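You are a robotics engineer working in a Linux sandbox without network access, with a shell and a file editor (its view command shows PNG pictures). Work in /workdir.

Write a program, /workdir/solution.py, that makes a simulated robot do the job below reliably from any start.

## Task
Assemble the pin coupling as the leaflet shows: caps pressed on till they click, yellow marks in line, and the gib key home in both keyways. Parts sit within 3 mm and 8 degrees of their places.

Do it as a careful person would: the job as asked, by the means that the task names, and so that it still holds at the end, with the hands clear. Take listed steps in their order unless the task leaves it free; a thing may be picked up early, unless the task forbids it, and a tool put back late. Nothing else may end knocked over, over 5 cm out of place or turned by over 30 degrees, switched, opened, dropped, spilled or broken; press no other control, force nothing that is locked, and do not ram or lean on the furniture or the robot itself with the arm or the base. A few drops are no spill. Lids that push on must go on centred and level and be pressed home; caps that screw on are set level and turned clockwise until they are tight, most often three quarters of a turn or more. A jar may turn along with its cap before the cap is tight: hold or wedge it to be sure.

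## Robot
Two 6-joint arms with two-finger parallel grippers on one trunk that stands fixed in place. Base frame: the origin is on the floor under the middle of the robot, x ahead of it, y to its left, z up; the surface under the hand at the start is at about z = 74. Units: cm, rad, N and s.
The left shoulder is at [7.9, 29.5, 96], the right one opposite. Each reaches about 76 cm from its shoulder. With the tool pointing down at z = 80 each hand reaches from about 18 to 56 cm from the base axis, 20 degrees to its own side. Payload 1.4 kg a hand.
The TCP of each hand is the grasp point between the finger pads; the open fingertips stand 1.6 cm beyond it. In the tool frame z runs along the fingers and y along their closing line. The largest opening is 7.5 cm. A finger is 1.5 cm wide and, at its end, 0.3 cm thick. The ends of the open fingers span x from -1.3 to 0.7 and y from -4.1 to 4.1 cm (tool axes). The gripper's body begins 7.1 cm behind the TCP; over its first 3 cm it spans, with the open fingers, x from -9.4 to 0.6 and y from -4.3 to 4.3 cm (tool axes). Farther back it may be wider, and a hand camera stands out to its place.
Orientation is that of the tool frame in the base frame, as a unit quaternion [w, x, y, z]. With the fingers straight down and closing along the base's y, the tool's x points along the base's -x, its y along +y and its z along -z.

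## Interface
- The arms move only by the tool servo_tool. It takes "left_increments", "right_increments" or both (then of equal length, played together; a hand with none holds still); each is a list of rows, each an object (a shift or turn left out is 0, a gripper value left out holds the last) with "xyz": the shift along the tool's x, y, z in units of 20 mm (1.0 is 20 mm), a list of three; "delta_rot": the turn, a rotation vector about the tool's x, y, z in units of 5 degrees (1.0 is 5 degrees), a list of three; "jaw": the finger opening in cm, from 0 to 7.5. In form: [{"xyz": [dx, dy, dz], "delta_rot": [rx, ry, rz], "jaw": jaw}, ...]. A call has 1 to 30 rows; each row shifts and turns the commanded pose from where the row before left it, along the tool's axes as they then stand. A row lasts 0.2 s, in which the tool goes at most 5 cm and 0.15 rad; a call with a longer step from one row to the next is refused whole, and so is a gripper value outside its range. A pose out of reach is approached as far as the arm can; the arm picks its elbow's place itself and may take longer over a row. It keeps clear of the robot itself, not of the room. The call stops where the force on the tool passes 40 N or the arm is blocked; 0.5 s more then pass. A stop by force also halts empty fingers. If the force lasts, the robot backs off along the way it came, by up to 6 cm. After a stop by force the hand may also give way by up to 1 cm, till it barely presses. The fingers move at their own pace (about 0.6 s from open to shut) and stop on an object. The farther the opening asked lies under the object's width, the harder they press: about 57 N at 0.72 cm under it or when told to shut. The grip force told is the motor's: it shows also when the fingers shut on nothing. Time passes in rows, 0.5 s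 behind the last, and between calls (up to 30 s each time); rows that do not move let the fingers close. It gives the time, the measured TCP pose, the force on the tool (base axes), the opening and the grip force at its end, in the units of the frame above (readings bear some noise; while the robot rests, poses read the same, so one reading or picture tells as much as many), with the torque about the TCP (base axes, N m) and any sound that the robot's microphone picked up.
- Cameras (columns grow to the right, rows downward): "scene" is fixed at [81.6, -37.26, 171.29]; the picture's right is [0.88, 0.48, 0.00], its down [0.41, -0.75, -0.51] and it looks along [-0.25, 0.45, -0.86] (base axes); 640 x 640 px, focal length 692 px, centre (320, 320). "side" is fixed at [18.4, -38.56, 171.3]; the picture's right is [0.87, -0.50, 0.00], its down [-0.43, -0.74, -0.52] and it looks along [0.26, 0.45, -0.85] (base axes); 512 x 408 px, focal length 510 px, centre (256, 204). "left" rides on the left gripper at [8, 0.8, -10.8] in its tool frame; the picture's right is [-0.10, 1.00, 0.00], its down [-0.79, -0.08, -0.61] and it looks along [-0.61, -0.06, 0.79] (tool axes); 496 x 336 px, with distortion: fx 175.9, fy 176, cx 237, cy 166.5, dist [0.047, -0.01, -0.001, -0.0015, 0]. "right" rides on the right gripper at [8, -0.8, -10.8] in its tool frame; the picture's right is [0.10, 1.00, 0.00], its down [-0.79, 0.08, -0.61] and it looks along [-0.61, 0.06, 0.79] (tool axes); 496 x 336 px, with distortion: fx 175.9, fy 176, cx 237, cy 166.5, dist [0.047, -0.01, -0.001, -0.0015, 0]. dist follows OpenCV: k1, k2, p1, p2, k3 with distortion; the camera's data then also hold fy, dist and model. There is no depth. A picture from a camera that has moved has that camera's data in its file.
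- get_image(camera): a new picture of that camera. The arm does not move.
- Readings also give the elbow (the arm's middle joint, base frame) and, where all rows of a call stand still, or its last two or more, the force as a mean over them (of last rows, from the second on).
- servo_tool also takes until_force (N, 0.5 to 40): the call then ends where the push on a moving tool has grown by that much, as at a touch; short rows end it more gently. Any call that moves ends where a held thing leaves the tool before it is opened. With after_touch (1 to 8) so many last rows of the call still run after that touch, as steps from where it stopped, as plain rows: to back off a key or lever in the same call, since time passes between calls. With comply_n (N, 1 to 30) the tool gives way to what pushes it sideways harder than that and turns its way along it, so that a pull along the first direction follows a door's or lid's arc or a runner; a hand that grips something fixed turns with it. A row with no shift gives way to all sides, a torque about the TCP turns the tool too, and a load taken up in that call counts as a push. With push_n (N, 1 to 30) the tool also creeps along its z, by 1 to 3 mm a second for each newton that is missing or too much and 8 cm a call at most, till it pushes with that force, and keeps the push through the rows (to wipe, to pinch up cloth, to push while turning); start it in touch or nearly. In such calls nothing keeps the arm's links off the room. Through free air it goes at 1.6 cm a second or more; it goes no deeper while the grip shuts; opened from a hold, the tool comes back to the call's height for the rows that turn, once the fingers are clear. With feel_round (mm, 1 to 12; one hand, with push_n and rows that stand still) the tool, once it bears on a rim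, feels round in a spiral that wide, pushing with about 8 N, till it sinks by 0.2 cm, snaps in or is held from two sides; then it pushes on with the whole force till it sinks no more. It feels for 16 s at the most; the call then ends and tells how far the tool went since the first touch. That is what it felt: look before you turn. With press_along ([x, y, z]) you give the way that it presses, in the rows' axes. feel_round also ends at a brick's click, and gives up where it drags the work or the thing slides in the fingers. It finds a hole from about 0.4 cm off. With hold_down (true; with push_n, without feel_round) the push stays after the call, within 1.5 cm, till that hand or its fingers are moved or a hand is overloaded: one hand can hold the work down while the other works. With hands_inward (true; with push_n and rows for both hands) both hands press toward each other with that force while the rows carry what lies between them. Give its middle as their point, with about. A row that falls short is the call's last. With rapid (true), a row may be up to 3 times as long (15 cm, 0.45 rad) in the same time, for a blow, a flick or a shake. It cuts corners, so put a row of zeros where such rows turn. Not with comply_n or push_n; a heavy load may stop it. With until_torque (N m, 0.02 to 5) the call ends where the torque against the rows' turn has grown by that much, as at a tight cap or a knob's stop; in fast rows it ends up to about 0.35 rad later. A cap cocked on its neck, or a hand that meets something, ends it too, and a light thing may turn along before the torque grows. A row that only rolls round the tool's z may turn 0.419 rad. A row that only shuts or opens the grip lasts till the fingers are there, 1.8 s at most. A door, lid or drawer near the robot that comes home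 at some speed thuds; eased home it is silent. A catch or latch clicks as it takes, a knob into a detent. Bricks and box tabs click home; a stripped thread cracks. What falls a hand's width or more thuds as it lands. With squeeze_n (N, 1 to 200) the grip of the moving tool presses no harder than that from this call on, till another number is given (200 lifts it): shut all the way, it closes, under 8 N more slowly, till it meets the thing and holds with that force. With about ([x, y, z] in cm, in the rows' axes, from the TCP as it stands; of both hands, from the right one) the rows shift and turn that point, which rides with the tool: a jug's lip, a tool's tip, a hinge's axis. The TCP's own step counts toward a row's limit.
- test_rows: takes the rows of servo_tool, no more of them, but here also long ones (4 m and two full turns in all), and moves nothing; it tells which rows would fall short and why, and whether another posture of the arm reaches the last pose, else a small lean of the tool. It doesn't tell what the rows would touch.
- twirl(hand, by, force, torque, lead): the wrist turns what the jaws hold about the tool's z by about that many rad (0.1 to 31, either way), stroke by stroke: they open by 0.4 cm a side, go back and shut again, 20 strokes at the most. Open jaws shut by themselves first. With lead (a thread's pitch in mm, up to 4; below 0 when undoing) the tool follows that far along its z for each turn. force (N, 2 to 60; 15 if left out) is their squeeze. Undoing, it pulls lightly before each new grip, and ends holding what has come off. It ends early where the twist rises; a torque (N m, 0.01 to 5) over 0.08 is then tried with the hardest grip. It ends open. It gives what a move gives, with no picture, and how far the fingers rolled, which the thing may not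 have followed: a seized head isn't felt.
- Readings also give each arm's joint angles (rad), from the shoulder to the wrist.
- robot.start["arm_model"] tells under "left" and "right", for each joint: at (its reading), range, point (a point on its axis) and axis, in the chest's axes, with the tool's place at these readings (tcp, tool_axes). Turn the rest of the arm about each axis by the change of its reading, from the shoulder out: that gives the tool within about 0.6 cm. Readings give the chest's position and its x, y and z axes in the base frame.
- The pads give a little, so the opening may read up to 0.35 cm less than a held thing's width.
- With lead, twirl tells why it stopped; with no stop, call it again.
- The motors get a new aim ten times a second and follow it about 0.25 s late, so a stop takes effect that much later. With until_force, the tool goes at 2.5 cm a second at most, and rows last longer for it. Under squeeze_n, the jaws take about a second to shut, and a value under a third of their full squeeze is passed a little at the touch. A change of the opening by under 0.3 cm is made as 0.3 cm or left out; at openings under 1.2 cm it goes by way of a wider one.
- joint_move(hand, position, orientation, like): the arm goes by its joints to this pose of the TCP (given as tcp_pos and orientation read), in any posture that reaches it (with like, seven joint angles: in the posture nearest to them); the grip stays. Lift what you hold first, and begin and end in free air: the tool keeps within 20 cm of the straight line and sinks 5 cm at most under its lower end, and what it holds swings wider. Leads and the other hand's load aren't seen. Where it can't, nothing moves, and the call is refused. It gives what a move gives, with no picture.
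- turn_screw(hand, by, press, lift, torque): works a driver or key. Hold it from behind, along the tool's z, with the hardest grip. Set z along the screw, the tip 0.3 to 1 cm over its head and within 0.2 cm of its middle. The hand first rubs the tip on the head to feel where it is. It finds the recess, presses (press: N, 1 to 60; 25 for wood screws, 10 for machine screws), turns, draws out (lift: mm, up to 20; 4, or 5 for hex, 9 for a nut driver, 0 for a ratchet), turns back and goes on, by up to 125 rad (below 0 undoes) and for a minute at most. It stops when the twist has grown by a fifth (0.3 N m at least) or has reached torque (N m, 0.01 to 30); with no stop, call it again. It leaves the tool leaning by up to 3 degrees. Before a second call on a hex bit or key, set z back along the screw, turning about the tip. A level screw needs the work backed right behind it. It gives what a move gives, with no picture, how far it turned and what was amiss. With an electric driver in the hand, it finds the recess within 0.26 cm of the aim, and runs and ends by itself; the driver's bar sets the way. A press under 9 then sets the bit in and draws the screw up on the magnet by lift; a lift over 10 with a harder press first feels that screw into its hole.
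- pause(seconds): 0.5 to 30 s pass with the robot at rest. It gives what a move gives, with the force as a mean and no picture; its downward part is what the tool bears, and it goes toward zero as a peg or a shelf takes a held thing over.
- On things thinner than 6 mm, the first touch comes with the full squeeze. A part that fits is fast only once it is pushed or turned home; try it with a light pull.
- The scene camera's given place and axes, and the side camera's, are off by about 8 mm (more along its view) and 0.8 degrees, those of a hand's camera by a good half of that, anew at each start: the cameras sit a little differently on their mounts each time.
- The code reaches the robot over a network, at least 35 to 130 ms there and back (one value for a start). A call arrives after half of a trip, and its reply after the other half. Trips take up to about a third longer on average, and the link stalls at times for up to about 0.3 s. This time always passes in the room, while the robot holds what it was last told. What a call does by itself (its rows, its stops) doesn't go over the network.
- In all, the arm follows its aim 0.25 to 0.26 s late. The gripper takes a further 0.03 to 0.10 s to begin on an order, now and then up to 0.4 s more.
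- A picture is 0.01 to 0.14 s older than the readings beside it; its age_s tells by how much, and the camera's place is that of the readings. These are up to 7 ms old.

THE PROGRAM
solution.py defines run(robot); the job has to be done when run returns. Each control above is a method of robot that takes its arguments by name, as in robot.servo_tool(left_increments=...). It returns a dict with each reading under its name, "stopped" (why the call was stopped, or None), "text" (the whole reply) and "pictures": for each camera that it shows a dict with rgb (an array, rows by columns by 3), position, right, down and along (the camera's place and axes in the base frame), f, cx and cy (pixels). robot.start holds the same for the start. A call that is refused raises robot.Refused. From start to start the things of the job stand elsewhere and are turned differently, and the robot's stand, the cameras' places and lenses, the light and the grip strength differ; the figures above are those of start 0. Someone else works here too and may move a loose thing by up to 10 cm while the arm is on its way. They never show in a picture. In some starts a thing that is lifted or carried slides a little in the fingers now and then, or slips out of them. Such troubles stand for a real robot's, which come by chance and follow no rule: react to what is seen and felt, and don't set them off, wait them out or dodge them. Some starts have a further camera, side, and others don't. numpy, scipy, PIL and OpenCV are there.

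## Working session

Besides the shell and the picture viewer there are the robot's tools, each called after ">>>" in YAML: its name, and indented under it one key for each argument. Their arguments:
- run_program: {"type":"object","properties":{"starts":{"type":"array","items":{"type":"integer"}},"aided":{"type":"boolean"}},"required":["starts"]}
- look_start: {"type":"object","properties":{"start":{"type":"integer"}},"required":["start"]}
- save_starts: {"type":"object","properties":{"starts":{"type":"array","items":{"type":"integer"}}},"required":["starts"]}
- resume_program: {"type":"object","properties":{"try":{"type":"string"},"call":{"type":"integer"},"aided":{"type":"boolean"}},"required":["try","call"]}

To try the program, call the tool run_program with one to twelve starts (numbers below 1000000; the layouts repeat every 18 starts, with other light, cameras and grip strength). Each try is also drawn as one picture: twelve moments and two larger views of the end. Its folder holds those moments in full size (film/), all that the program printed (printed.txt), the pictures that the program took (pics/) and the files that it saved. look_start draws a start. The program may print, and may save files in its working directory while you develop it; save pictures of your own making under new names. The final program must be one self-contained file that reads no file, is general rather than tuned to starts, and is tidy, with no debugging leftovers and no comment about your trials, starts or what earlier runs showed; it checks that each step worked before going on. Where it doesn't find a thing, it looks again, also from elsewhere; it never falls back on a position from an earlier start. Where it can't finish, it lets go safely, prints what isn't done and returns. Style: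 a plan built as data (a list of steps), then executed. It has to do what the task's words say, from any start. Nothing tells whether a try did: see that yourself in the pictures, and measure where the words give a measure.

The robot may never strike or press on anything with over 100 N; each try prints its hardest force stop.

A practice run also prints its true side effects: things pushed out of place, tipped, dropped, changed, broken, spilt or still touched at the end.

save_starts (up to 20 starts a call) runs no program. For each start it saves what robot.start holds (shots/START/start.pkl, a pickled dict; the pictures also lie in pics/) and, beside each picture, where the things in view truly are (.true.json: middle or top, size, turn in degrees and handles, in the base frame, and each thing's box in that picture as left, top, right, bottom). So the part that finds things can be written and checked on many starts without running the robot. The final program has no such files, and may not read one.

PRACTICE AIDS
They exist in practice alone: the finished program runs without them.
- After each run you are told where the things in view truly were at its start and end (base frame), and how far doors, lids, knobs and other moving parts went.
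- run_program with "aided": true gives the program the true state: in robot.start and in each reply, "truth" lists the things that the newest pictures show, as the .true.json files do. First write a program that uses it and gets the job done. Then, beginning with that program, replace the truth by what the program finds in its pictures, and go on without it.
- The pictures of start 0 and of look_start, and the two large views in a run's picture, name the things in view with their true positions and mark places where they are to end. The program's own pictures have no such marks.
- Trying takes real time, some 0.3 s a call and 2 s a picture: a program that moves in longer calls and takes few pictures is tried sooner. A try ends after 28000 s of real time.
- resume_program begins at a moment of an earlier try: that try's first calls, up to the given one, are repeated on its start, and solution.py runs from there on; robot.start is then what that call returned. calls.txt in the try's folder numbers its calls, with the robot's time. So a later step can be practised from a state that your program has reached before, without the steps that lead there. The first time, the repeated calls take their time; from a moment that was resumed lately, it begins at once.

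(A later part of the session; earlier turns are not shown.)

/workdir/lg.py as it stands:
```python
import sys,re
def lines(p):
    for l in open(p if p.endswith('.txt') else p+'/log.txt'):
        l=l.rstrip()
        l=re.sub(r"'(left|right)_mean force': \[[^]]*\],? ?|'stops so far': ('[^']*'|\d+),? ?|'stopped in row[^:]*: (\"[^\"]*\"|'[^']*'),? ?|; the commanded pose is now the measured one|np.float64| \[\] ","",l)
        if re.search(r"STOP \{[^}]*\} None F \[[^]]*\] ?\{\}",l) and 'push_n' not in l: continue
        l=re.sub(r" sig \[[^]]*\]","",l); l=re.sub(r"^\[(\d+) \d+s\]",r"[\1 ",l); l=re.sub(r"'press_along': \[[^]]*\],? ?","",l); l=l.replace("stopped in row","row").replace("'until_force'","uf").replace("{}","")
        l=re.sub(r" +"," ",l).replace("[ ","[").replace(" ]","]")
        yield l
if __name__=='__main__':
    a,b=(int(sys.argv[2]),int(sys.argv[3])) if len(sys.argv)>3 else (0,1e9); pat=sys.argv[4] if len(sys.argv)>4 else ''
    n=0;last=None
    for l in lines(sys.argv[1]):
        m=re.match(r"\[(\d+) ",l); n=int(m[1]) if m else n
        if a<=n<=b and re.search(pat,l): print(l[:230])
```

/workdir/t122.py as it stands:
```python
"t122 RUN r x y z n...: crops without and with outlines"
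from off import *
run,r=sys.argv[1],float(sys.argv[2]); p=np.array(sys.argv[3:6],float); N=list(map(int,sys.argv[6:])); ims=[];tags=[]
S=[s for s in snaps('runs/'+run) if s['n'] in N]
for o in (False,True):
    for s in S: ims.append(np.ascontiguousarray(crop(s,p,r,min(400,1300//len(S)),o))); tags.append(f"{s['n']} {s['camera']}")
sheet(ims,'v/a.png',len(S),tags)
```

>>> run_program:
  starts: [184,185,186,187,188,189,190,191,192,193,194,195]

```text
start 184: the program ran to its end; ended at 802 s after 724 calls; force stops 0; side effects: none; picture: runs/029_start184/film.png
truly, at the start (base frame, cm): drive pin middle [43.3, 7.3, 75.0], turned 130.0 degrees; brass pin washer middle [49.6, 21.8, 76.2], turned -99.0 degrees; rubber buffer middle [38.4, -45.6, 74.8], turned -146.0 degrees; drive pin middle [45.3, -13.0, 77.0], turned -85.0 degrees; brass pin washer middle [48.8, 17.0, 76.2], turned -99.0 degrees; rubber buffer middle [38.8, -52.5, 74.8], turned 26.0 degrees; drive pin middle [37.0, -6.0, 76.2], turned -27.0 degrees; brass pin washer middle [48.1, 12.3, 76.2], turned -99.0 degrees; rubber buffer middle [62.4, -12.9, 74.8], turned 121.0 degrees; drive pin middle [41.1, -5.6, 76.2], turned -58.0 degrees; brass pin washer middle [47.4, 7.6, 76.2], turned -99.0 degrees; rubber buffer middle [64.1, -36.6, 74.8], turned -54.0 degrees; centring piece middle [46.1, -3.4, 75.1], turned -41.0 degrees; upper coupling half middle [47.4, -39.2, 75.7], turned 10.0 degrees; keywayed shaft middle [64.6, 1.6, 77.1], turned 174.0 degrees; gib key middle [57.5, 12.5, 76.5], turned -90.0 degrees
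truly, at the end (base frame, cm): rubber buffer middle [48.6, -8.6, 80.9], turned -114.0 degrees; rubber buffer middle [48.6, -13.4, 80.9], turned 66.0 degrees; brass pin washer middle [53.4, -13.4, 79.9], turned -163.0 degrees; rubber buffer middle [53.4, -8.6, 80.9], turned 123.0 degrees; drive pin middle [48.6, -8.6, 80.2], turned -89.0 degrees; rubber buffer middle [53.4, -13.4, 80.9], turned -37.0 degrees; centring piece middle [51.0, -11.0, 79.7], turned -101.0 degrees; upper coupling half middle [51.0, -10.9, 81.9], turned -90.0 degrees; keywayed shaft middle [51.0, -10.9, 83.9], turned -90.0 degrees; gib key middle [51.0, -12.3, 83.0], turned -89.0 degrees; red retaining cap middle [48.6, -8.6, 82.3], turned 136.0 degrees; red retaining cap middle [53.4, -8.6, 82.3], turned -164.0 degrees; red retaining cap middle [48.6, -13.4, 82.3], turned 130.0 degrees; red retaining cap middle [53.4, -13.4, 82.3], turned 41.0 degrees; pin block middle [38.1, 13.9, 75.0], turned -88.0 degrees; washer rail middle [48.5, 14.6, 75.2], turned -99.0 degrees
The coupling is assembled.

start 185: the program ran to its end; ended at 1045 s after 896 calls; force stops 0; side effects: none; picture: runs/029_start185/film.png
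truly, at the start (base frame, cm): drive pin middle [64.2, 13.4, 76.2], turned -71.0 degrees; brass pin washer middle [38.0, 28.2, 76.2], turned -90.0 degrees; rubber buffer middle [21.7, -3.4, 74.8], turned 32.0 degrees; drive pin middle [34.2, 6.3, 76.2], turned -21.0 degrees; brass pin washer middle [38.0, 23.4, 76.2], turned -90.0 degrees; rubber buffer middle [21.7, -41.5, 74.8], turned -23.0 degrees; drive pin middle [21.7, 20.9, 76.2], turned 27.0 degrees; brass pin washer middle [38.0, 18.6, 76.2], turned -90.0 degrees; rubber buffer middle [43.7, -32.0, 74.8], turned -60.0 degrees; drive pin middle [54.8, 30.4, 76.2], turned -124.0 degrees; brass pin washer middle [38.0, 13.8, 76.2], turned -90.0 degrees; rubber buffer middle [29.3, -11.1, 74.8], turned 101.0 degrees; centring piece middle [28.8, 5.8, 75.1], turned -173.0 degrees; upper coupling half middle [32.7, -21.5, 75.7], turned 29.0 degrees; keywayed shaft middle [49.5, -0.4, 77.1], turned -6.0 degrees; gib key middle [45.8, 14.0, 76.5], turned -88.0 degrees
truly, at the end (base frame, cm): rubber buffer middle [43.3, -8.4, 80.9], turned -73.0 degrees; rubber buffer middle [38.5, -8.4, 80.9], turned 130.0 degrees; rubber buffer middle [38.5, -3.6, 80.9], turned -58.0 degrees; rubber buffer middle [43.3, -3.6, 80.9], turned 70.0 degrees; upper coupling half middle [40.9, -5.9, 81.9], turned -90.0 degrees; keywayed shaft middle [40.9, -5.9, 83.9], turned -86.0 degrees; gib key middle [40.5, -10.5, 82.3], turned 58.0 degrees; red retaining cap middle [38.6, -3.6, 82.3], turned -157.0 degrees; red retaining cap middle [43.4, -3.6, 82.3], turned 127.0 degrees; red retaining cap middle [43.4, -8.4, 82.3], turned 131.0 degrees; red retaining cap middle [38.6, -8.4, 82.3], turned 141.0 degrees; pin block middle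 [28.2, 21.0, 75.0], turned -89.0 degrees; washer rail middle [38.0, 21.0, 75.2], turned -90.0 degrees; shaft block middle [45.5, 20.8, 75.0], turned -89.0 degrees
no room to put the gib key in as it is held
the gib key isn't where it was
the gib key isn't where it was
no gib key can be found or reached
Not done: gib key

start 186: the program ran to its end; ended at 830 s after 822 calls; force stops 0; side effects: none; picture: runs/029_start186/film.png
truly, at the start (base frame, cm): drive pin middle [69.8, 10.8, 76.2], turned -125.0 degrees; brass pin washer middle [52.2, 24.6, 76.2], turned -88.0 degrees; rubber buffer middle [41.7, -37.6, 74.8], turned 179.0 degrees; drive pin middle [49.2, 30.7, 76.2], turned 22.0 degrees; brass pin washer middle [52.3, 19.8, 76.2], turned -88.0 degrees; rubber buffer middle [46.3, -26.1, 74.8], turned 162.0 degrees; drive pin middle [42.5, 9.7, 76.2], turned 26.0 degrees; brass pin washer middle [52.5, 15.0, 76.2], turned -88.0 degrees; rubber buffer middle [38.5, -12.9, 74.8], turned -69.0 degrees; drive pin middle [40.0, -6.8, 76.2], turned -150.0 degrees; brass pin washer middle [52.6, 10.2, 76.2], turned -88.0 degrees; rubber buffer middle [54.9, -27.2, 74.8], turned -131.0 degrees; centring piece middle [50.5, 39.0, 75.1], turned -105.0 degrees; upper coupling half middle [60.9, -17.4, 75.7], turned -151.0 degrees; keywayed shaft middle [51.9, 44.7, 77.1], turned 10.0 degrees; gib key middle [63.0, 24.6, 76.5], turned -82.0 degrees
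truly, at the end (base frame, cm): drive pin middle [58.4, 1.5, 80.2], turned -110.0 degrees; brass pin washer middle [53.6, -3.4, 79.9], turned -61.0 degrees; rubber buffer middle [53.6, -3.3, 80.9], turned -137.0 degrees; drive pin middle [53.6, -3.4, 80.2], turned 7.0 degrees; brass pin washer middle [53.6, 1.5, 79.9], turned -104.0 degrees; rubber buffer middle [53.6, 1.5, 80.9], turned 152.0 degrees; drive pin middle [53.6, 1.5, 80.2], turned 29.0 degrees; brass pin washer middle [58.4, -3.4, 79.9], turned -106.0 degrees; rubber buffer middle [58.5, 1.5, 80.9], turned -83.0 degrees; drive pin middle [58.4, -3.4, 80.2], turned 178.0 degrees; brass pin washer middle [58.5, 1.5, 79.9], turned -104.0 degrees; rubber buffer middle [58.4, -3.4, 80.9], turned -118.0 degrees; centring piece middle [56.0, -0.9, 79.7], turned -150.0 degrees; upper coupling half middle [56.1, -0.9, 81.9], turned -90.0 degrees; keywayed shaft middle [56.1, -0.9, 83.9], turned -94.0 degrees; gib key middle [56.0, -2.3, 83.0], turned -90.0 degrees
The coupling is assembled.

start 187: the program ran to its end; ended at 1009 s after 978 calls; force stops 0; side effects: none; picture: runs/029_start187/film.png
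truly, at the start (base frame, cm): drive pin middle [33.1, 25.9, 76.2], turned -53.0 degrees; brass pin washer middle [48.6, 25.8, 76.2], turned -86.0 degrees; rubber buffer middle [49.6, -0.3, 74.8], turned 48.0 degrees; drive pin middle [51.7, 4.9, 76.2], turned -104.0 degrees; brass pin washer middle [48.9, 21.0, 76.2], turned -86.0 degrees; rubber buffer middle [41.1, -13.6, 74.8], turned 69.0 degrees; drive pin middle [42.3, 23.5, 76.2], turned 142.0 degrees; brass pin washer middle [49.3, 16.2, 76.2], turned -86.0 degrees; rubber buffer middle [31.8, -36.4, 74.8], turned -88.0 degrees; drive pin middle [55.8, 27.7, 76.2], turned -74.0 degrees; brass pin washer middle [49.6, 11.4, 76.2], turned -86.0 degrees; rubber buffer middle [37.6, -19.3, 74.8], turned -122.0 degrees; centring piece middle [66.5, 24.7, 75.1], turned 24.0 degrees; upper coupling half middle [54.9, -49.5, 75.7], turned -100.0 degrees; keywayed shaft middle [61.6, -12.5, 77.1], turned -31.0 degrees; gib key middle [68.6, -2.5, 76.5], turned -78.0 degrees
truly, at the end (base frame, cm): brass pin washer middle [48.6, -13.4, 79.9], turned -105.0 degrees; rubber buffer middle [53.4, -8.6, 80.9], turned 50.0 degrees; brass pin washer middle [48.6, -8.5, 79.9], turned -118.0 degrees; rubber buffer middle [53.4, -13.3, 80.9], turned 39.0 degrees; brass pin washer middle [53.4, -13.3, 79.9], turned -147.0 degrees; rubber buffer middle [48.6, -13.3, 80.9], turned -41.0 degrees; drive pin middle [48.6, -8.6, 80.2], turned -118.0 degrees; brass pin washer middle [53.5, -8.6, 79.9], turned -118.0 degrees; rubber buffer middle [48.6, -8.5, 80.9], turned -134.0 degrees; centring piece middle [51.0, -11.0, 79.7], turned -21.0 degrees; upper coupling half middle [51.0, -10.9, 81.9], turned -90.0 degrees;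 keywayed shaft middle [51.0, -10.9, 83.9], turned -91.0 degrees; gib key middle [51.0, -12.3, 83.0], turned -90.0 degrees; red retaining cap middle [48.6, -13.4, 82.3], turned 4.0 degrees; red retaining cap middle [53.4, -13.4, 82.3], turned 72.0 degrees; red retaining cap middle [48.6, -8.6, 82.3], turned -180.0 degrees
no way for the right hand
the cap doesn't go in
The coupling is assembled.

start 188: the program ran to its end; ended at 899 s after 841 calls; force stops 0; side effects: none; picture: runs/029_start188/film.png
truly, at the start (base frame, cm): drive pin middle [62.2, 22.7, 76.2], turned 61.0 degrees; brass pin washer middle [37.7, 17.3, 76.2], turned -101.0 degrees; rubber buffer middle [32.4, -36.4, 74.8], turned 95.0 degrees; drive pin middle [50.9, -10.8, 76.2], turned 90.0 degrees; brass pin washer middle [36.8, 12.6, 76.2], turned -101.0 degrees; rubber buffer middle [48.4, -32.0, 74.8], turned -106.0 degrees; drive pin middle [30.7, -10.1, 76.2], turned 142.0 degrees; brass pin washer middle [35.9, 7.8, 76.2], turned -101.0 degrees; rubber buffer middle [53.5, -27.9, 74.8], turned 19.0 degrees; drive pin middle [44.3, -21.0, 77.0], turned 12.0 degrees; brass pin washer middle [35.1, 3.1, 76.2], turned -101.0 degrees; rubber buffer middle [43.2, -38.5, 74.8], turned 16.0 degrees; centring piece middle [38.1, 23.8, 75.1], turned -169.0 degrees; upper coupling half middle [41.3, -55.8, 75.7], turned 107.0 degrees; keywayed shaft middle [43.1, 20.4, 77.1], turned 146.0 degrees; gib key middle [49.0, 4.1, 76.5], turned -90.0 degrees
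truly, at the end (base frame, cm): drive pin middle [38.6, -18.4, 80.2], turned 0.0 degrees; brass pin washer middle [38.6, -18.4, 79.9], turned -120.0 degrees; rubber buffer middle [38.6, -13.6, 80.9], turned 118.0 degrees; drive pin middle [43.4, -18.4, 80.2], turned 59.0 degrees; brass pin washer middle [38.6, -13.6, 79.9], turned -165.0 degrees; rubber buffer middle [43.4, -18.4, 80.9], turned -105.0 degrees; drive pin middle [38.6, -13.6, 80.2], turned 94.0 degrees; brass pin washer middle [43.4, -18.4, 79.9], turned 150.0 degrees; rubber buffer middle [43.4, -13.6, 80.9], turned 48.0 degrees; drive pin middle [43.4, -13.6, 80.2], turned 102.0 degrees; brass pin washer middle [43.4, -13.6, 79.9], turned -121.0 degrees; rubber buffer middle [38.6, -18.4, 80.9], turned 36.0 degrees; centring piece middle [41.0, -16.0, 79.7], turned 161.0 degrees; upper coupling half middle [41.0, -16.0, 81.9], turned -90.0 degrees; keywayed shaft middle [41.1, -15.9, 83.9], turned -90.0 degrees; gib key middle [41.0, -17.4, 83.0], turned -90.0 degrees
no room to put the gib key in as it is held
The coupling is assembled.

start 189: the program ran to its end; ended at 888 s after 801 calls; force stops 0; side effects: none; picture: runs/029_start189/film.png
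truly, at the start (base frame, cm): drive pin middle [69.0, 32.5, 76.2], turned -111.0 degrees; brass pin washer middle [45.0, 30.2, 76.2], turned -74.0 degrees; rubber buffer middle [35.8, -11.8, 74.8], turned -34.0 degrees; drive pin middle [43.9, 41.5, 76.2], turned 27.0 degrees; brass pin washer middle [46.4, 25.6, 76.2], turned -74.0 degrees; rubber buffer middle [47.0, -25.1, 74.8], turned 58.0 degrees; drive pin middle [63.9, 22.3, 76.2], turned 136.0 degrees; brass pin washer middle [47.7, 21.0, 76.2], turned -74.0 degrees; rubber buffer middle [52.3, -6.0, 74.8], turned 40.0 degrees; drive pin middle [34.8, 0.7, 76.2], turned -147.0 degrees; brass pin washer middle [49.1, 16.4, 76.2], turned -74.0 degrees; rubber buffer middle [40.8, -20.5, 74.8], turned 95.0 degrees; centring piece middle [65.5, 39.3, 75.1], turned -101.0 degrees; upper coupling half middle [50.9, -15.7, 75.7], turned -3.0 degrees; keywayed shaft middle [42.3, 10.5, 77.1], turned 29.0 degrees; gib key middle [58.7, 28.9, 76.5], turned -86.0 degrees
truly, at the end (base frame, cm): drive pin middle [48.6, 6.4, 80.1], turned -140.0 degrees; brass pin washer middle [48.6, 1.7, 79.9], turned -60.0 degrees; rubber buffer middle [53.4, 1.7, 80.9], turned -8.0 degrees; brass pin washer middle [48.6, 6.4, 79.9], turned -104.0 degrees; rubber buffer middle [48.6, 1.7, 80.9], turned 90.0 degrees; drive pin middle [53.4, 6.5, 80.2], turned 137.0 degrees; brass pin washer middle [53.4, 1.7, 79.9], turned -89.0 degrees; rubber buffer middle [53.4, 6.5, 80.9], turned 36.0 degrees; drive pin middle [53.4, 1.7, 80.2], turned 105.0 degrees; brass pin washer middle [53.4, 6.5, 79.9], turned -45.0 degrees; rubber buffer middle [48.6, 6.5, 80.9], turned 98.0 degrees; centring piece middle [51.0, 4.1, 79.7], turned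 -146.0 degrees; upper coupling half middle [51.0, 4.1, 81.9], turned -89.0 degrees; keywayed shaft middle [51.0, 4.2, 83.9], turned -90.0 degrees; gib key middle [51.0, 2.7, 83.0], turned -89.0 degrees; red retaining cap middle [53.4, 1.7, 82.3], turned -20.0 degrees
the pin left the fingers
The coupling is assembled.

start 190: the program ran to its end; ended at 854 s after 770 calls; force stops 0; side effects: none; picture: runs/029_start190/film.png
truly, at the start (base frame, cm): drive pin middle [50.6, 8.3, 76.2], turned 64.0 degrees; brass pin washer middle [45.5, 36.8, 76.2], turned -92.0 degrees; rubber buffer middle [66.3, 9.1, 74.8], turned 34.0 degrees; drive pin middle [36.0, 7.7, 76.2], turned 38.0 degrees; brass pin washer middle [45.3, 32.0, 76.2], turned -92.0 degrees; rubber buffer middle [45.8, -42.0, 74.8], turned 7.0 degrees; drive pin middle [31.4, 21.8, 76.2], turned 22.0 degrees; brass pin washer middle [45.1, 27.2, 76.2], turned -92.0 degrees; rubber buffer middle [40.2, 4.5, 74.8], turned -70.0 degrees; drive pin middle [56.3, 39.3, 76.2], turned 107.0 degrees; brass pin washer middle [44.9, 22.4, 76.2], turned -92.0 degrees; rubber buffer middle [49.9, -20.4, 74.8], turned 32.0 degrees; centring piece middle [60.3, 19.6, 75.4], turned 46.0 degrees; upper coupling half middle [63.9, -14.8, 75.7], turned -17.0 degrees; keywayed shaft middle [53.0, 32.4, 77.1], turned -169.0 degrees; gib key middle [65.6, 17.4, 76.5], turned -67.0 degrees
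truly, at the end (base frame, cm): drive pin middle [53.4, 1.4, 80.2], turned 79.0 degrees; brass pin washer middle [48.6, -3.4, 79.9], turned -94.0 degrees; rubber buffer middle [48.6, 1.4, 80.9], turned 7.0 degrees; drive pin middle [53.4, -3.4, 80.2], turned -9.0 degrees; brass pin washer middle [48.6, 1.4, 79.9], turned -110.0 degrees; rubber buffer middle [48.6, -3.4, 80.9], turned 47.0 degrees; drive pin middle [48.6, 1.4, 80.2], turned 32.0 degrees; brass pin washer middle [53.4, -3.4, 79.9], turned -121.0 degrees; rubber buffer middle [53.4, 1.4, 80.9], turned -86.0 degrees; drive pin middle [48.6, -3.4, 80.2], turned 44.0 degrees; brass pin washer middle [53.4, 1.4, 79.9], turned -59.0 degrees; rubber buffer middle [53.4, -3.4, 80.9], turned 20.0 degrees; centring piece middle [51.0, -1.0, 79.7], turned -23.0 degrees; upper coupling half middle [51.1, -0.9, 81.9], turned -90.0 degrees; keywayed shaft middle [51.1, -0.9, 83.9], turned -90.0 degrees; gib key middle [51.1, -2.3, 83.0], turned -90.0 degrees
The coupling is assembled.

start 191: the program ran to its end; ended at 845 s after 811 calls; force stops 0; side effects: none; picture: runs/029_start191/film.png
truly, at the start (base frame, cm): drive pin middle [37.8, 1.4, 76.2], turned -40.0 degrees; brass pin washer middle [46.4, 23.8, 76.2], turned -86.0 degrees; rubber buffer middle [59.7, -25.7, 74.8], turned 114.0 degrees; drive pin middle [53.9, 27.9, 76.2], turned 90.0 degrees; brass pin washer middle [46.8, 19.0, 76.2], turned -86.0 degrees; rubber buffer middle [40.1, -15.1, 74.8], turned 40.0 degrees; drive pin middle [28.6, -4.1, 76.2], turned -163.0 degrees; brass pin washer middle [47.1, 14.3, 76.2], turned -86.0 degrees; rubber buffer middle [47.4, -31.6, 74.8], turned 13.0 degrees;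 drive pin middle [46.7, 3.0, 76.2], turned 123.0 degrees; brass pin washer middle [47.5, 9.5, 76.2], turned -86.0 degrees; rubber buffer middle [42.2, -53.0, 74.8], turned -144.0 degrees; centring piece middle [59.6, 29.5, 75.1], turned 176.0 degrees; upper coupling half middle [58.6, -15.5, 75.7], turned -88.0 degrees; keywayed shaft middle [57.1, -3.6, 77.1], turned 81.0 degrees; gib key middle [59.2, 6.6, 76.5], turned -79.0 degrees
truly, at the end (base frame, cm): rubber buffer middle [48.4, -8.4, 80.9], turned 110.0 degrees; brass pin washer middle [43.6, -3.5, 79.9], turned -121.0 degrees; rubber buffer middle [48.4, -3.5, 80.9], turned 39.0 degrees; drive pin middle [43.6, -3.6, 80.2], turned 122.0 degrees; rubber buffer middle [43.6, -3.5, 80.9], turned 30.0 degrees; rubber buffer middle [43.6, -8.3, 80.9], turned -82.0 degrees; upper coupling half middle [46.0, -5.9, 81.9], turned -91.0 degrees; keywayed shaft middle [46.0, -5.9, 83.9], turned -90.0 degrees; gib key middle [46.0, -7.3, 83.0], turned -91.0 degrees; red retaining cap middle [48.4, -3.6, 82.3], turned 126.0 degrees; red retaining cap middle [43.6, -3.6, 82.3], turned -45.0 degrees; red retaining cap middle [48.4, -8.4, 82.3], turned 67.0 degrees; red retaining cap middle [43.6, -8.4, 82.3], turned 80.0 degrees; pin block middle [33.2, 21.1, 75.0], turned -89.0 degrees; washer rail middle [46.9, 16.7, 75.2], turned -86.0 degrees; shaft block middle [57.9, 13.4, 75.0], turned -79.0 degrees
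the upper half isn't where it was
the right hand can't reach that far
The coupling is assembled.

start 192: the program ran to its end; ended at 958 s after 856 calls; force stops 0; side effects: none; picture: runs/029_start192/film.png
truly, at the start (base frame, cm): drive pin middle [76.8, 31.0, 76.2], turned 168.0 degrees; brass pin washer middle [50.1, 40.4, 76.2], turned -110.0 degrees; rubber buffer middle [43.6, 12.3, 74.8], turned -34.0 degrees; drive pin middle [59.3, 43.9, 76.2], turned -102.0 degrees; brass pin washer middle [48.4, 35.9, 76.2], turned -110.0 degrees; rubber buffer middle [39.9, -32.1, 74.8], turned -178.0 degrees; drive pin middle [41.2, 17.2, 76.2], turned -152.0 degrees; brass pin washer middle [46.8, 31.3, 76.2], turned -110.0 degrees; rubber buffer middle [59.0, -15.8, 74.8], turned -102.0 degrees; drive pin middle [32.2, 34.2, 76.2], turned -57.0 degrees; brass pin washer middle [45.2, 26.8, 76.2], turned -110.0 degrees; rubber buffer middle [40.2, 5.9, 74.8], turned 44.0 degrees; centring piece middle [52.7, 11.3, 75.4], turned -170.0 degrees; upper coupling half middle [47.9, -22.1, 75.7], turned 140.0 degrees; keywayed shaft middle [49.7, 51.2, 77.1], turned 92.0 degrees; gib key middle [62.7, 16.3, 76.5], turned -90.0 degrees
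truly, at the end (base frame, cm): rubber buffer middle [53.4, 6.5, 80.9], turned -4.0 degrees; rubber buffer middle [48.6, 1.7, 80.9], turned -147.0 degrees; rubber buffer middle [48.6, 6.5, 80.9], turned -101.0 degrees; rubber buffer middle [53.4, 1.7, 80.9], turned 42.0 degrees; upper coupling half middle [51.0, 4.1, 81.9], turned -90.0 degrees; keywayed shaft middle [51.0, 4.2, 83.9], turned -91.0 degrees; gib key middle [51.0, 2.7, 83.0], turned -90.0 degrees; red retaining cap middle [53.4, 1.7, 82.3], turned -9.0 degrees; red retaining cap middle [53.4, 6.5, 82.3], turned -96.0 degrees; red retaining cap middle [48.6, 1.6, 82.3], turned 128.0 degrees; red retaining cap middle [48.6, 6.5, 82.3], turned -174.0 degrees; pin block middle [38.0, 31.1, 75.0], turned -90.0 degrees; washer rail middle [47.6, 33.6, 75.2], turned -110.0 degrees; shaft block middle [62.8, 23.2, 75.0], turned -90.0 degrees
the fingers missed the gib key
The coupling is assembled.

start 193: the program ran to its end; ended at 997 s after 923 calls; force stops 0; side effects: none; picture: runs/029_start193/film.png
truly, at the start (base frame, cm): drive pin middle [45.9, 10.4, 76.2], turned -161.0 degrees; brass pin washer middle [49.2, 32.0, 76.2], turned -92.0 degrees; rubber buffer middle [41.7, -36.7, 74.8], turned 37.0 degrees; drive pin middle [32.7, 15.0, 76.2], turned -41.0 degrees; brass pin washer middle [49.1, 27.2, 76.2], turned -92.0 degrees; rubber buffer middle [33.3, -7.8, 74.8], turned 117.0 degrees; drive pin middle [42.2, -3.2, 76.2], turned 123.0 degrees; brass pin washer middle [48.9, 22.4, 76.2], turned -92.0 degrees; rubber buffer middle [30.3, -0.3, 74.8], turned 28.0 degrees; drive pin middle [30.7, 5.9, 76.2], turned 19.0 degrees; brass pin washer middle [48.8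, 17.6, 76.2], turned -92.0 degrees; rubber buffer middle [40.3, -45.0, 74.8], turned 125.0 degrees; centring piece middle [64.5, 16.2, 75.1], turned -100.0 degrees; upper coupling half middle [59.3, -37.4, 75.7], turned 96.0 degrees; keywayed shaft middle [49.9, 45.3, 77.1], turned -16.0 degrees; gib key middle [60.3, 23.5, 76.5], turned -98.0 degrees
truly, at the end (base frame, cm): rubber buffer middle [48.6, 1.5, 80.9], turned 69.0 degrees; rubber buffer middle [53.4, 1.5, 80.9], turned 95.0 degrees; rubber buffer middle [53.4, -3.3, 80.9], turned -32.0 degrees; rubber buffer middle [48.6, -3.3, 80.9], turned -174.0 degrees; upper coupling half middle [51.0, -0.9, 81.9], turned -90.0 degrees; keywayed shaft middle [51.0, -0.9, 83.9], turned -92.0 degrees; gib key middle [51.0, -2.3, 83.0], turned -89.0 degrees; red retaining cap middle [53.4, -3.4, 82.3], turned -6.0 degrees; red retaining cap middle [48.6, 1.4, 82.3], turned -148.0 degrees; red retaining cap middle [48.6, -3.4, 82.3], turned -73.0 degrees; red retaining cap middle [53.4, 1.4, 82.3], turned -157.0 degrees; pin block middle [38.0, 26.1, 75.0], turned -90.0 degrees; washer rail middle [49.0, 24.8, 75.2], turned -92.0 degrees; shaft block middle [62.7, 29.9, 75.0], turned -108.0 degrees
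the upper half left the fingers
the upper half left the fingers
the gib key binds in its rack
The coupling is assembled.

start 194: the program ran to its end; ended at 882 s after 791 calls; force stops 0; side effects: none; picture: runs/029_start194/film.png
truly, at the start (base frame, cm): drive pin middle [31.3, 25.2, 76.2], turned 124.0 degrees; brass pin washer middle [48.6, 33.0, 76.2], turned -90.0 degrees; rubber buffer middle [51.2, -50.7, 74.8], turned 126.0 degrees; drive pin middle [40.1, 7.8, 76.2], turned 49.0 degrees; brass pin washer middle [48.6, 28.2, 76.2], turned -90.0 degrees; rubber buffer middle [67.4, -17.9, 74.8], turned 104.0 degrees; drive pin middle [33.9, 3.9, 76.2], turned -81.0 degrees; brass pin washer middle [48.6, 23.4, 76.2], turned -90.0 degrees; rubber buffer middle [40.4, -14.3, 74.8], turned 105.0 degrees; drive pin middle [38.5, -9.8, 76.2], turned 87.0 degrees; brass pin washer middle [48.6, 18.6, 76.2], turned -90.0 degrees; rubber buffer middle [35.1, -18.2, 74.8], turned -144.0 degrees; centring piece middle [67.3, 2.6, 75.1], turned 57.0 degrees; upper coupling half middle [54.6, -37.3, 75.7], turned 112.0 degrees; keywayed shaft middle [67.3, 20.7, 77.1], turned -177.0 degrees; gib key middle [56.5, 4.4, 76.5], turned -104.0 degrees
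truly, at the end (base frame, cm): drive pin middle [48.6, -8.4, 80.2], turned 156.0 degrees; brass pin washer middle [48.6, -8.5, 79.9], turned -88.0 degrees; rubber buffer middle [48.5, -8.5, 80.9], turned -175.0 degrees; drive pin middle [53.4, -8.4, 80.2], turned 5.0 degrees; brass pin washer middle [48.6, -3.6, 79.9], turned -137.0 degrees; rubber buffer middle [53.4, -8.5, 80.9], turned 88.0 degrees; drive pin middle [48.6, -3.6, 80.2], turned -127.0 degrees; brass pin washer middle [53.4, -8.5, 79.9], turned -105.0 degrees; rubber buffer middle [53.4, -3.7, 80.9], turned 106.0 degrees; drive pin middle [53.4, -3.6, 80.2], turned 86.0 degrees; brass pin washer middle [53.4, -3.7, 79.9], turned -62.0 degrees; rubber buffer middle [48.6, -3.7, 80.9], turned -144.0 degrees; centring piece middle [51.0, -6.0, 79.7], turned 39.0 degrees; upper coupling half middle [51.0, -6.1, 81.9], turned -90.0 degrees; keywayed shaft middle [51.0, -6.0, 83.9], turned -91.0 degrees; gib key middle [51.0, -7.5, 83.0], turned -90.0 degrees
The coupling is assembled.

start 195: the program ran to its end; ended at 790 s after 784 calls; force stops 0; side effects: none; picture: runs/029_start195/film.png
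truly, at the start (base frame, cm): drive pin middle [32.8, 11.5, 76.2], turned 66.0 degrees; brass pin washer middle [46.2, 37.3, 76.2], turned -88.0 degrees; rubber buffer middle [53.0, -12.9, 74.8], turned 126.0 degrees; drive pin middle [71.1, 38.1, 76.2], turned 46.0 degrees; brass pin washer middle [46.4, 32.5, 76.2], turned -88.0 degrees; rubber buffer middle [36.0, 2.4, 74.8], turned 16.0 degrees; drive pin middle [35.9, 38.9, 76.2], turned -129.0 degrees; brass pin washer middle [46.5, 27.7, 76.2], turned -88.0 degrees; rubber buffer middle [54.7, -18.9, 74.8], turned -88.0 degrees; drive pin middle [55.0, 8.6, 76.2], turned 101.0 degrees; brass pin washer middle [46.7, 22.9, 76.2], turned -88.0 degrees; rubber buffer middle [36.4, -28.0, 74.8], turned 88.0 degrees; centring piece middle [31.8, 31.9, 75.1], turned -88.0 degrees; upper coupling half middle [53.4, -28.4, 75.7], turned 9.0 degrees; keywayed shaft middle [53.2, 37.0, 77.1], turned -99.0 degrees; gib key middle [68.1, 18.6, 76.5], turned -55.0 degrees
truly, at the end (base frame, cm): drive pin middle [53.4, -3.4, 80.2], turned 7.0 degrees; rubber buffer middle [53.4, 1.4, 80.9], turned 142.0 degrees; drive pin middle [48.6, -3.4, 80.2], turned 62.0 degrees; rubber buffer middle [48.6, 1.5, 80.9], turned 30.0 degrees; drive pin middle [48.6, 1.4, 80.2], turned -175.0 degrees; rubber buffer middle [53.4, -3.4, 80.9], turned -102.0 degrees; drive pin middle [53.4, 1.4, 80.2], turned 130.0 degrees; brass pin washer middle [53.4, 1.4, 79.9], turned -61.0 degrees; rubber buffer middle [48.6, -3.4, 80.9], turned 117.0 degrees; centring piece middle [51.0, -1.0, 79.7], turned -164.0 degrees; upper coupling half middle [51.0, -0.9, 81.9], turned -90.0 degrees; keywayed shaft middle [51.0, -0.8, 83.9], turned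 -92.0 degrees; gib key middle [51.0, -2.3, 83.0], turned -90.0 degrees; red retaining cap middle [48.6, -3.4, 82.3], turned -140.0 degrees; red retaining cap middle [53.4, 1.4, 82.3], turned -122.0 degrees; red retaining cap middle [53.4, -3.4, 82.3], turned -13.0 degrees
The coupling is assembled.
```

```bash
cd /workdir; for d in runs/029_start*; do echo -n "${d##*_}:$(grep -c "'heard': 'snap'\|heard.*snap" $d/log.txt) "; done; echo; grep -H -E 'TROUBLE|ERROR' runs/029_*/log.txt | cut -c10-140; timeout 200 python3 -W ignore t135.py 029 2>&1 | cut -c1-200 | tail -14
```

```text
start184:4 start185:4 start186:4 start187:4 start188:4 start189:4 start190:4 start191:4 start192:4 start193:4 start194:4 start195:4 
start185/log.txt:[707 772s]    TROUBLE no room to put the gib key in as it is held
start185/log.txt:[781 855s]    TROUBLE the gib key isn't where it was
start185/log.txt:[818 915s]    TROUBLE the gib key isn't where it was
start187/log.txt:[182 212s]    TROUBLE no way for the right hand
start187/log.txt:[703 700s]    TROUBLE the cap doesn't go in
start188/log.txt:[769 818s]    TROUBLE no room to put the gib key in as it is held
start189/log.txt:[96 114s]    TROUBLE the pin left the fingers
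start191/log.txt:[599 590s]    TROUBLE the upper half isn't where it was
start191/log.txt:[729 748s]    TROUBLE the right hand can't reach that far
start192/log.txt:[806 889s]    TROUBLE the fingers missed the gib key
start193/log.txt:[674 682s]    TROUBLE the upper half left the fingers
start193/log.txt:[705 732s]    TROUBLE the upper half left the fingers
start193/log.txt:[829 890s]    TROUBLE the gib key binds in its rack
029_start184 key 0.2/0@722 pin 0.1/0@722 was 0.1/0@722 | was:0.92/0 was:0.93/1 was:0.91/1 was:0.91/3 gib:0.83/2
029_start185 key 0.1/0@891 pin 0.2/1@887 was 0.1/0@887 | was:0.86/1 was:0.91/1 was:0.94/1 was:0.94/1 gib:0.84/1 gib:0.83/1
029_start186 key 0.1/0@820 pin 0.1/0@820 was 0.2/0@820 | was:0.87/1 was:0.91/1 was:0.94/1 was:0.90/2 gib:0.88/0 gib:0.91/1
029_start187 key 0.1/0@976 pin 0.1/0@976 was 0.1/0@976 | was:0.89/0 was:0.90/0 was:0.92/1 was:0.91/0 gib:0.85/2
029_start188 key 0.1/0@805 pin 0.5/1@805 was 0.1/0@805 | was:0.93/0 was:0.92/2 was:0.92/2 was:0.95/1 gib:0.85/1 gib:0.72/11
029_start189 key 0.0/0@799 pin 0.1/0@799 was 0.1/0@799 | was:0.94/1 was:0.94/1 was:0.93/1 was:0.94/1 gib:0.92/1 gib:0.89/1
029_start190 key 0.1/0@768 pin 0.1/0@768 was 0.0/0@768 | was:0.93/1 was:0.93/1 was:0.93/0 was:0.95/1 gib:0.93/0 gib:0.87/0
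029_start191 key 0.1/0@809 pin 0.1/1@808 was 0.0/0@809 | was:0.91/1 was:0.92/1 was:0.95/1 was:0.93/1 gib:0.92/1 gib:0.89/2
029_start192 key 0.0/0@854 pin 0.1/0@854 was 0.4/0@854 | was:0.92/0 was:0.92/0 was:0.93/0 was:0.95/1 gib:0.91/0 gib:0.83/1
029_start193 key 1.5/10@921 pin 0.1/0@921 was 0.1/0@921 | was:0.89/1 was:0.89/1 was:0.92/0 was:0.91/1 gib:NONE@825 gib:0.89/1 gib:0.90/1
029_start194 key 0.1/0@789 pin 0.1/0@789 was 0.0/0@789 | was:0.85/3 was:0.86/3 was:0.91/1 was:0.91/1 gib:0.90/0 gib:0.86/1
029_start195 key 0.4/2@782 pin 0.1/0@782 was 0.1/0@782 | was:0.91/1 was:0.91/0 was:0.94/1 was:0.95/1 gib:0.91/12 gib:0.89/1
```

```bash
cd /workdir && n=$(grep "STEP gib key" runs/029_start185/log.txt | sed 's/\[\([0-9]*\).*/\1/'); python3 -W ignore lg.py runs/029_start185 $n 900 | cut -c1-200 | uniq | head -60
```

```text
[671 confirm [41.01 -6.08 80.83] rate/sur (0.35, 0.3)
[671 KEYWAY -89.3 base -90.0
[671 STEP gib key
[671 PICK gib key [46.05 14.67 74.46] right tilt 48 head 106 open 2.57 cost 2.7
[675 confirm [45.72 14.82 74.45] rate/sur (0.73, 0.7)
[677 confirm [45.74 14.79 74.48] rate/sur (0.73, 0.4)
[682 picked w 0.49 grip err mm/deg [-0. 1.09 1.21 0.43 0. -0.]
[684 PUT gib key [40.99 -7.1 81.09] (5.9, 2.5) upper half
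[686 watch from [-21.27 13.67 22.55] right tilt 46 head 89
[688 obs off [2.8 1.26 72.11] lean 0.2 yaw 0.2 low:0.56/1 upp:0.66/1 gib:0.86/1 | low:0.74/1 upp:0.70/1 gib:0.92/7
[691 obs off [0.93 -0.87 66.25] lean 0.6 yaw 0.3 low:0.69/1 upp:0.69/1 gib:0.86/1 | low:0.72/1 upp:0.68/3 gib:0.94/3
[694 obs off [-1.78 -1.05 28.58] lean 1.1 yaw 0.2 low:0.74/0 upp:0.67/4 gib:0.40/1 | low:0.73/1 upp:0.69/1 gib:0.55/0
[697 TURNED [-0.12 -5.31 1.81 -9.44 0.2 0.01]
[697 obs off [-0.12 4.74 31.53] lean 11.4 yaw 0.2 low:0.72/0 upp:0.66/3 gib:0.82/1 | low:0.73/1 upp:0.69/1 gib:0.84/0
[700 obs off [1.26 2.17 29.64] lean 1.1 yaw 0.5 low:0.70/0 upp:0.66/1 gib:0.77/1 | low:0.72/2 upp:0.66/1 gib:0.79/2
[701 STOP {uf: 8.0} row 5 (right hand): force F [-2.6 -1.1 1.1]
[703 obs off [0.6 2.03 27.54] lean 1.5 yaw -0.0 low:0.71/0 upp:0.66/1 gib:0.85/2 | low:0.73/2 upp:0.67/1 gib:0.61/4
[704 STOP {uf: 13.0} row 5 (right hand): force F [-2.3 -2. 4.3]
[706 obs off [1.41 1.74 27.16] lean 0.7 yaw 0.1 low:0.69/0 upp:0.64/2 gib:0.76/0 | low:0.72/1 upp:0.65/2
[706 insert -> False {'feel': False}
[707 TROUBLE no room to put the gib key in as it is held
[707 PUT gib key [27.95 13.86 74.65] (1.4,) pin rack
[710 watch from [25.49 15.55 15.88] right tilt 32 head 89
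[712 TURNED [0.21 8.23 0.48 13.35 -0.37 0.]
[712 obs off [-2.75 -9.55 22.19] lean 14.3 yaw 0.4 pin:0.78/8 gib:0.85/1 | low:0.71/2 pin:0.87/1 gib:0.72/1
[713 watch from [25.46 15.76 16.15] right tilt 46 head 88
[715 obs off [2.37 -2.1 25.68] lean 0.5 yaw -0.4 pin:0.78/7 gib:0.89/2 | low:0.73/0 pin:0.89/1 gib:0.70/1
[718 obs off [1.06 0.05 20.43] lean 0.4 yaw -0.5 pin:0.78/0 gib:0.93/1 | low:0.73/0 pin:0.88/0 gib:0.64/1
[719 STOP {uf: 8.0} row 12 (right hand): force F [1.1 1.5 -1.3]
[721 obs off [-0.61 3.71 1.25] lean 0.9 yaw -0.2 pin:0.62/7 gib:0.75/1 | low:0.72/0 pin:0.75/11 gib:0.74/0
[721 insert -> True {'feel': False}
[726 obs off [0.41 -3.3 -1.52] lean 17.7 yaw 0.2 pin:0.79/4 gib:0.92/4 | low:0.72/0 pin:0.86/1 gib:0.47/1
[726 judge 1.87 [1.97, 1.53] at [-0.43 3.3 -1.52] lean 18
[726 PICK gib key [28.11 13.55 74.5] right tilt 28 head 90 open 2.0 cost 0.5
[728 confirm [28.09 13.51 74.51] rate/sur (0.9, 1.2)
[730 confirm [28.08 13.49 74.52] rate/sur (0.87, 0.9)
[735 picked w 0.49 grip err mm/deg [0. 0.52 1.25 -0.22 0. 0.]
[737 PUT gib key [40.98 -7.1 81.11] (5.9, 2.5) upper half
[740 watch from [-21.33 13.45 22.8] right tilt 46 head 89
[742 obs off [0.42 -0.85 72.87] lean 0.5 yaw 0.0 low:0.60/2 upp:0.68/11 gib:0.93/1 | low:0.74/1 upp:0.70/1 gib:0.89/1
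[745 obs off [0.03 0.82 64.95] lean 0.1 yaw 0.1 low:0.69/1 upp:0.68/6 gib:0.99/1 | low:0.73/1 upp:0.68/2 gib:0.90/1
[748 obs off [2.07 0.18 64.56] lean 0.2 yaw 0.2 low:0.70/1 upp:0.69/10 gib:1.00/1 | low:0.73/1 upp:0.67/3 gib:0.90/1
[751 obs off [-0.42 -0.86 63.74] lean 0.5 yaw 0.4 low:0.70/2 upp:0.69/6 gib:1.01/1 | low:0.73/0 upp:0.67/2 gib:0.92/1
[754 TURNED [-0.12 -2.06 1.01 -6.63 0.17 0.03]
[754 obs off [0.47 3.18 32.94] lean 7.3 yaw 0.4 low:0.72/0 upp:0.64/4 gib:1.00/1 | low:0.73/0 upp:0.68/1 gib:0.64/0
[757 TURNED [-0.09 -4.22 1.93 -9.41 0.13 0.03]
[757 obs off [0.64 3.42 30.57] lean 8.7 yaw 0.5 low:0.74/0 upp:0.66/4 gib:0.91/0 | low:0.73/1 upp:0.65/1 gib:0.69/0
[760 TURNED [-0.04 -4.16 0.44 -4.81 0.1 0.]
[760 obs off [0.28 3.9 30.79] lean 5.0 yaw -0.2 low:0.68/0 upp:0.65/2 gib:0.83/2 | low:0.72/0 upp:0.65/1 gib:0.84/0
[761 STOP {uf: 8.0} row 11 (right hand): force F [2.3 -0.3 0.1]
[763 obs off [-1.1 -8.63 7.42] lean 2.0 yaw -0.6 low:0.74/3 upp:0.64/1 | low:0.73/0 upp:0.61/0 gib:0.36/0
[763 insert -> True {'feel': False}
[764 STOP {'push_n': 20, } None F [1. -3.6 18.6]
[767 TURNED [0.12 11.97 -0.73 20.19 -0.26 -0.12]
[767 obs off [-0.98 -20.85 9.38] lean 22.9 yaw -1.2 low:0.74/2 upp:0.65/3 gib:0.24/2 | low:0.72/1 upp:0.62/1 gib:0.64/0
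[768 STOP {'push_n': 25, } None F [0.7 -3.9 24.4]
[771 obs off [-2. -20.65 10.75] lean 23.3 yaw -1.4 low:0.72/2 upp:0.64/3 gib:0.42/0 | low:0.72/0 upp:0.61/0 gib:0.68/1
[775 obs off [0.17 0.04 0.86] lean 0.1 yaw 0.3 low:0.45/0 upp:0.57/2 gib:0.26/2 | low:0.73/0 upp:0.68/1
[775 judge 1.53 [-0.03, -0.13] at [-0. 0. 18.] lean 1
[778 judge 1.23 [0.87] at [-0. 0. 52.] lean 1
```

```bash
cd /workdir && python3 -W ignore lg.py runs/029_start185 778 900 | cut -c1-260 | uniq | head -40; python3 -W ignore t122.py 029_start185 4 41 -7.5 85.5 691 694 697 700 703 && cp v/a.png v/a1.png; python3 -W ignore t122.py 029_start185 4 41 -7.5 85.5 751 754 757 760 763 767 && cp v/a.png v/a2.png
```

```text
[778 judge 1.23 [0.87] at [-0. 0. 52.] lean 1
[778 PICK gib key [41.04 -7.12 86.32] right tilt -15 head -77 open 2.57 cost 2.0
[781 forget gib key [41.05 -7.12 86.32]
[781 TROUBLE the gib key isn't where it was
[792 SEARCHED [('lower ', [41, -6], 1.8), ('leafle', [61, -13], 1.7), ('washer', [38, 21], 2.0), ('pin ra', [28, 21], 1.9), ('key ra', [46, 21], 1.9)]
[816 FOUND ('shaft', array([76.7 , -34.18, 77.1]), 'axis', array([0., 0., 1.]), 1.07, [None, None, None])
[816 forget shaft [76.7 -34.19 74.]
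[816 SEARCHED [('lower ', [41, -6], 1.8), ('leafle', [61, -13], 1.7), ('washer', [38, 21], 2.0), ('pin ra', [28, 21], 1.9), ('key ra', [46, 21], 1.9), ('gib ke', [41, -7], 0.7)]
[816 PICK gib key [41.13 -7.37 81.11] right tilt -15 head -80 open 2.0 cost 2.0
[818 forget gib key [41.13 -7.37 81.11]
[818 TROUBLE the gib key isn't where it was
[829 SEARCHED [('lower ', [41, -6], 1.8), ('leafle', [61, -13], 1.7), ('washer', [38, 21], 2.0), ('pin ra', [28, 21], 1.9), ('key ra', [46, 21], 1.9)]
[853 FOUND ('gib key', array([65.26, 9.89, 74.5]), 'axis', array([0.85, 0.44, 0.3]), 1.41, [None, None, 0.38])
[853 FOUND ('gib key', array([70.31, 10.48, 74.5]), 'axis', array([0.84, 0.44, 0.3]), 1.05, [None, None, 0.36])
[853 SEARCHED [('lower ', [41, -6], 1.8), ('leafle', [61, -13], 1.7), ('washer', [38, 21], 2.0), ('pin ra', [28, 21], 1.9), ('key ra', [46, 21], 1.9), ('gib ke', [64, 9], 1.5), ('gib ke', [69, 10], 1.4)]
[859 forget gib key [63.5 8.97 74.29]
[859 INSPECTED None
[863 forget gib key [68.55 9.57 74.28]
[863 INSPECTED None
[887 FOUND ('gib key', array([66.24, 10.03, 74.3]), 'axis', array([-1. , -0.03, -0.]), 1.45, [None, None, None])
[887 FOUND ('gib key', array([71.63, 10.58, 74.3]), 'axis', array([-0.99, -0.1 , 0.]), 1.44, [None, None, None])
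[887 SEARCHED [('lower ', [41, -6], 1.8), ('leafle', [61, -13], 1.7), ('washer', [38, 21], 2.0), ('pin ra', [28, 21], 2.0), ('key ra', [46, 21], 1.9), ('gib ke', [68, 10], 1.6), ('gib ke', [74, 10], 1.5)]
[893 forget gib key [68.2 9.69 74.3]
[893 INSPECTED None
[895 forget gib key [73.61 10.39 74.3]
[895 INSPECTED None
```

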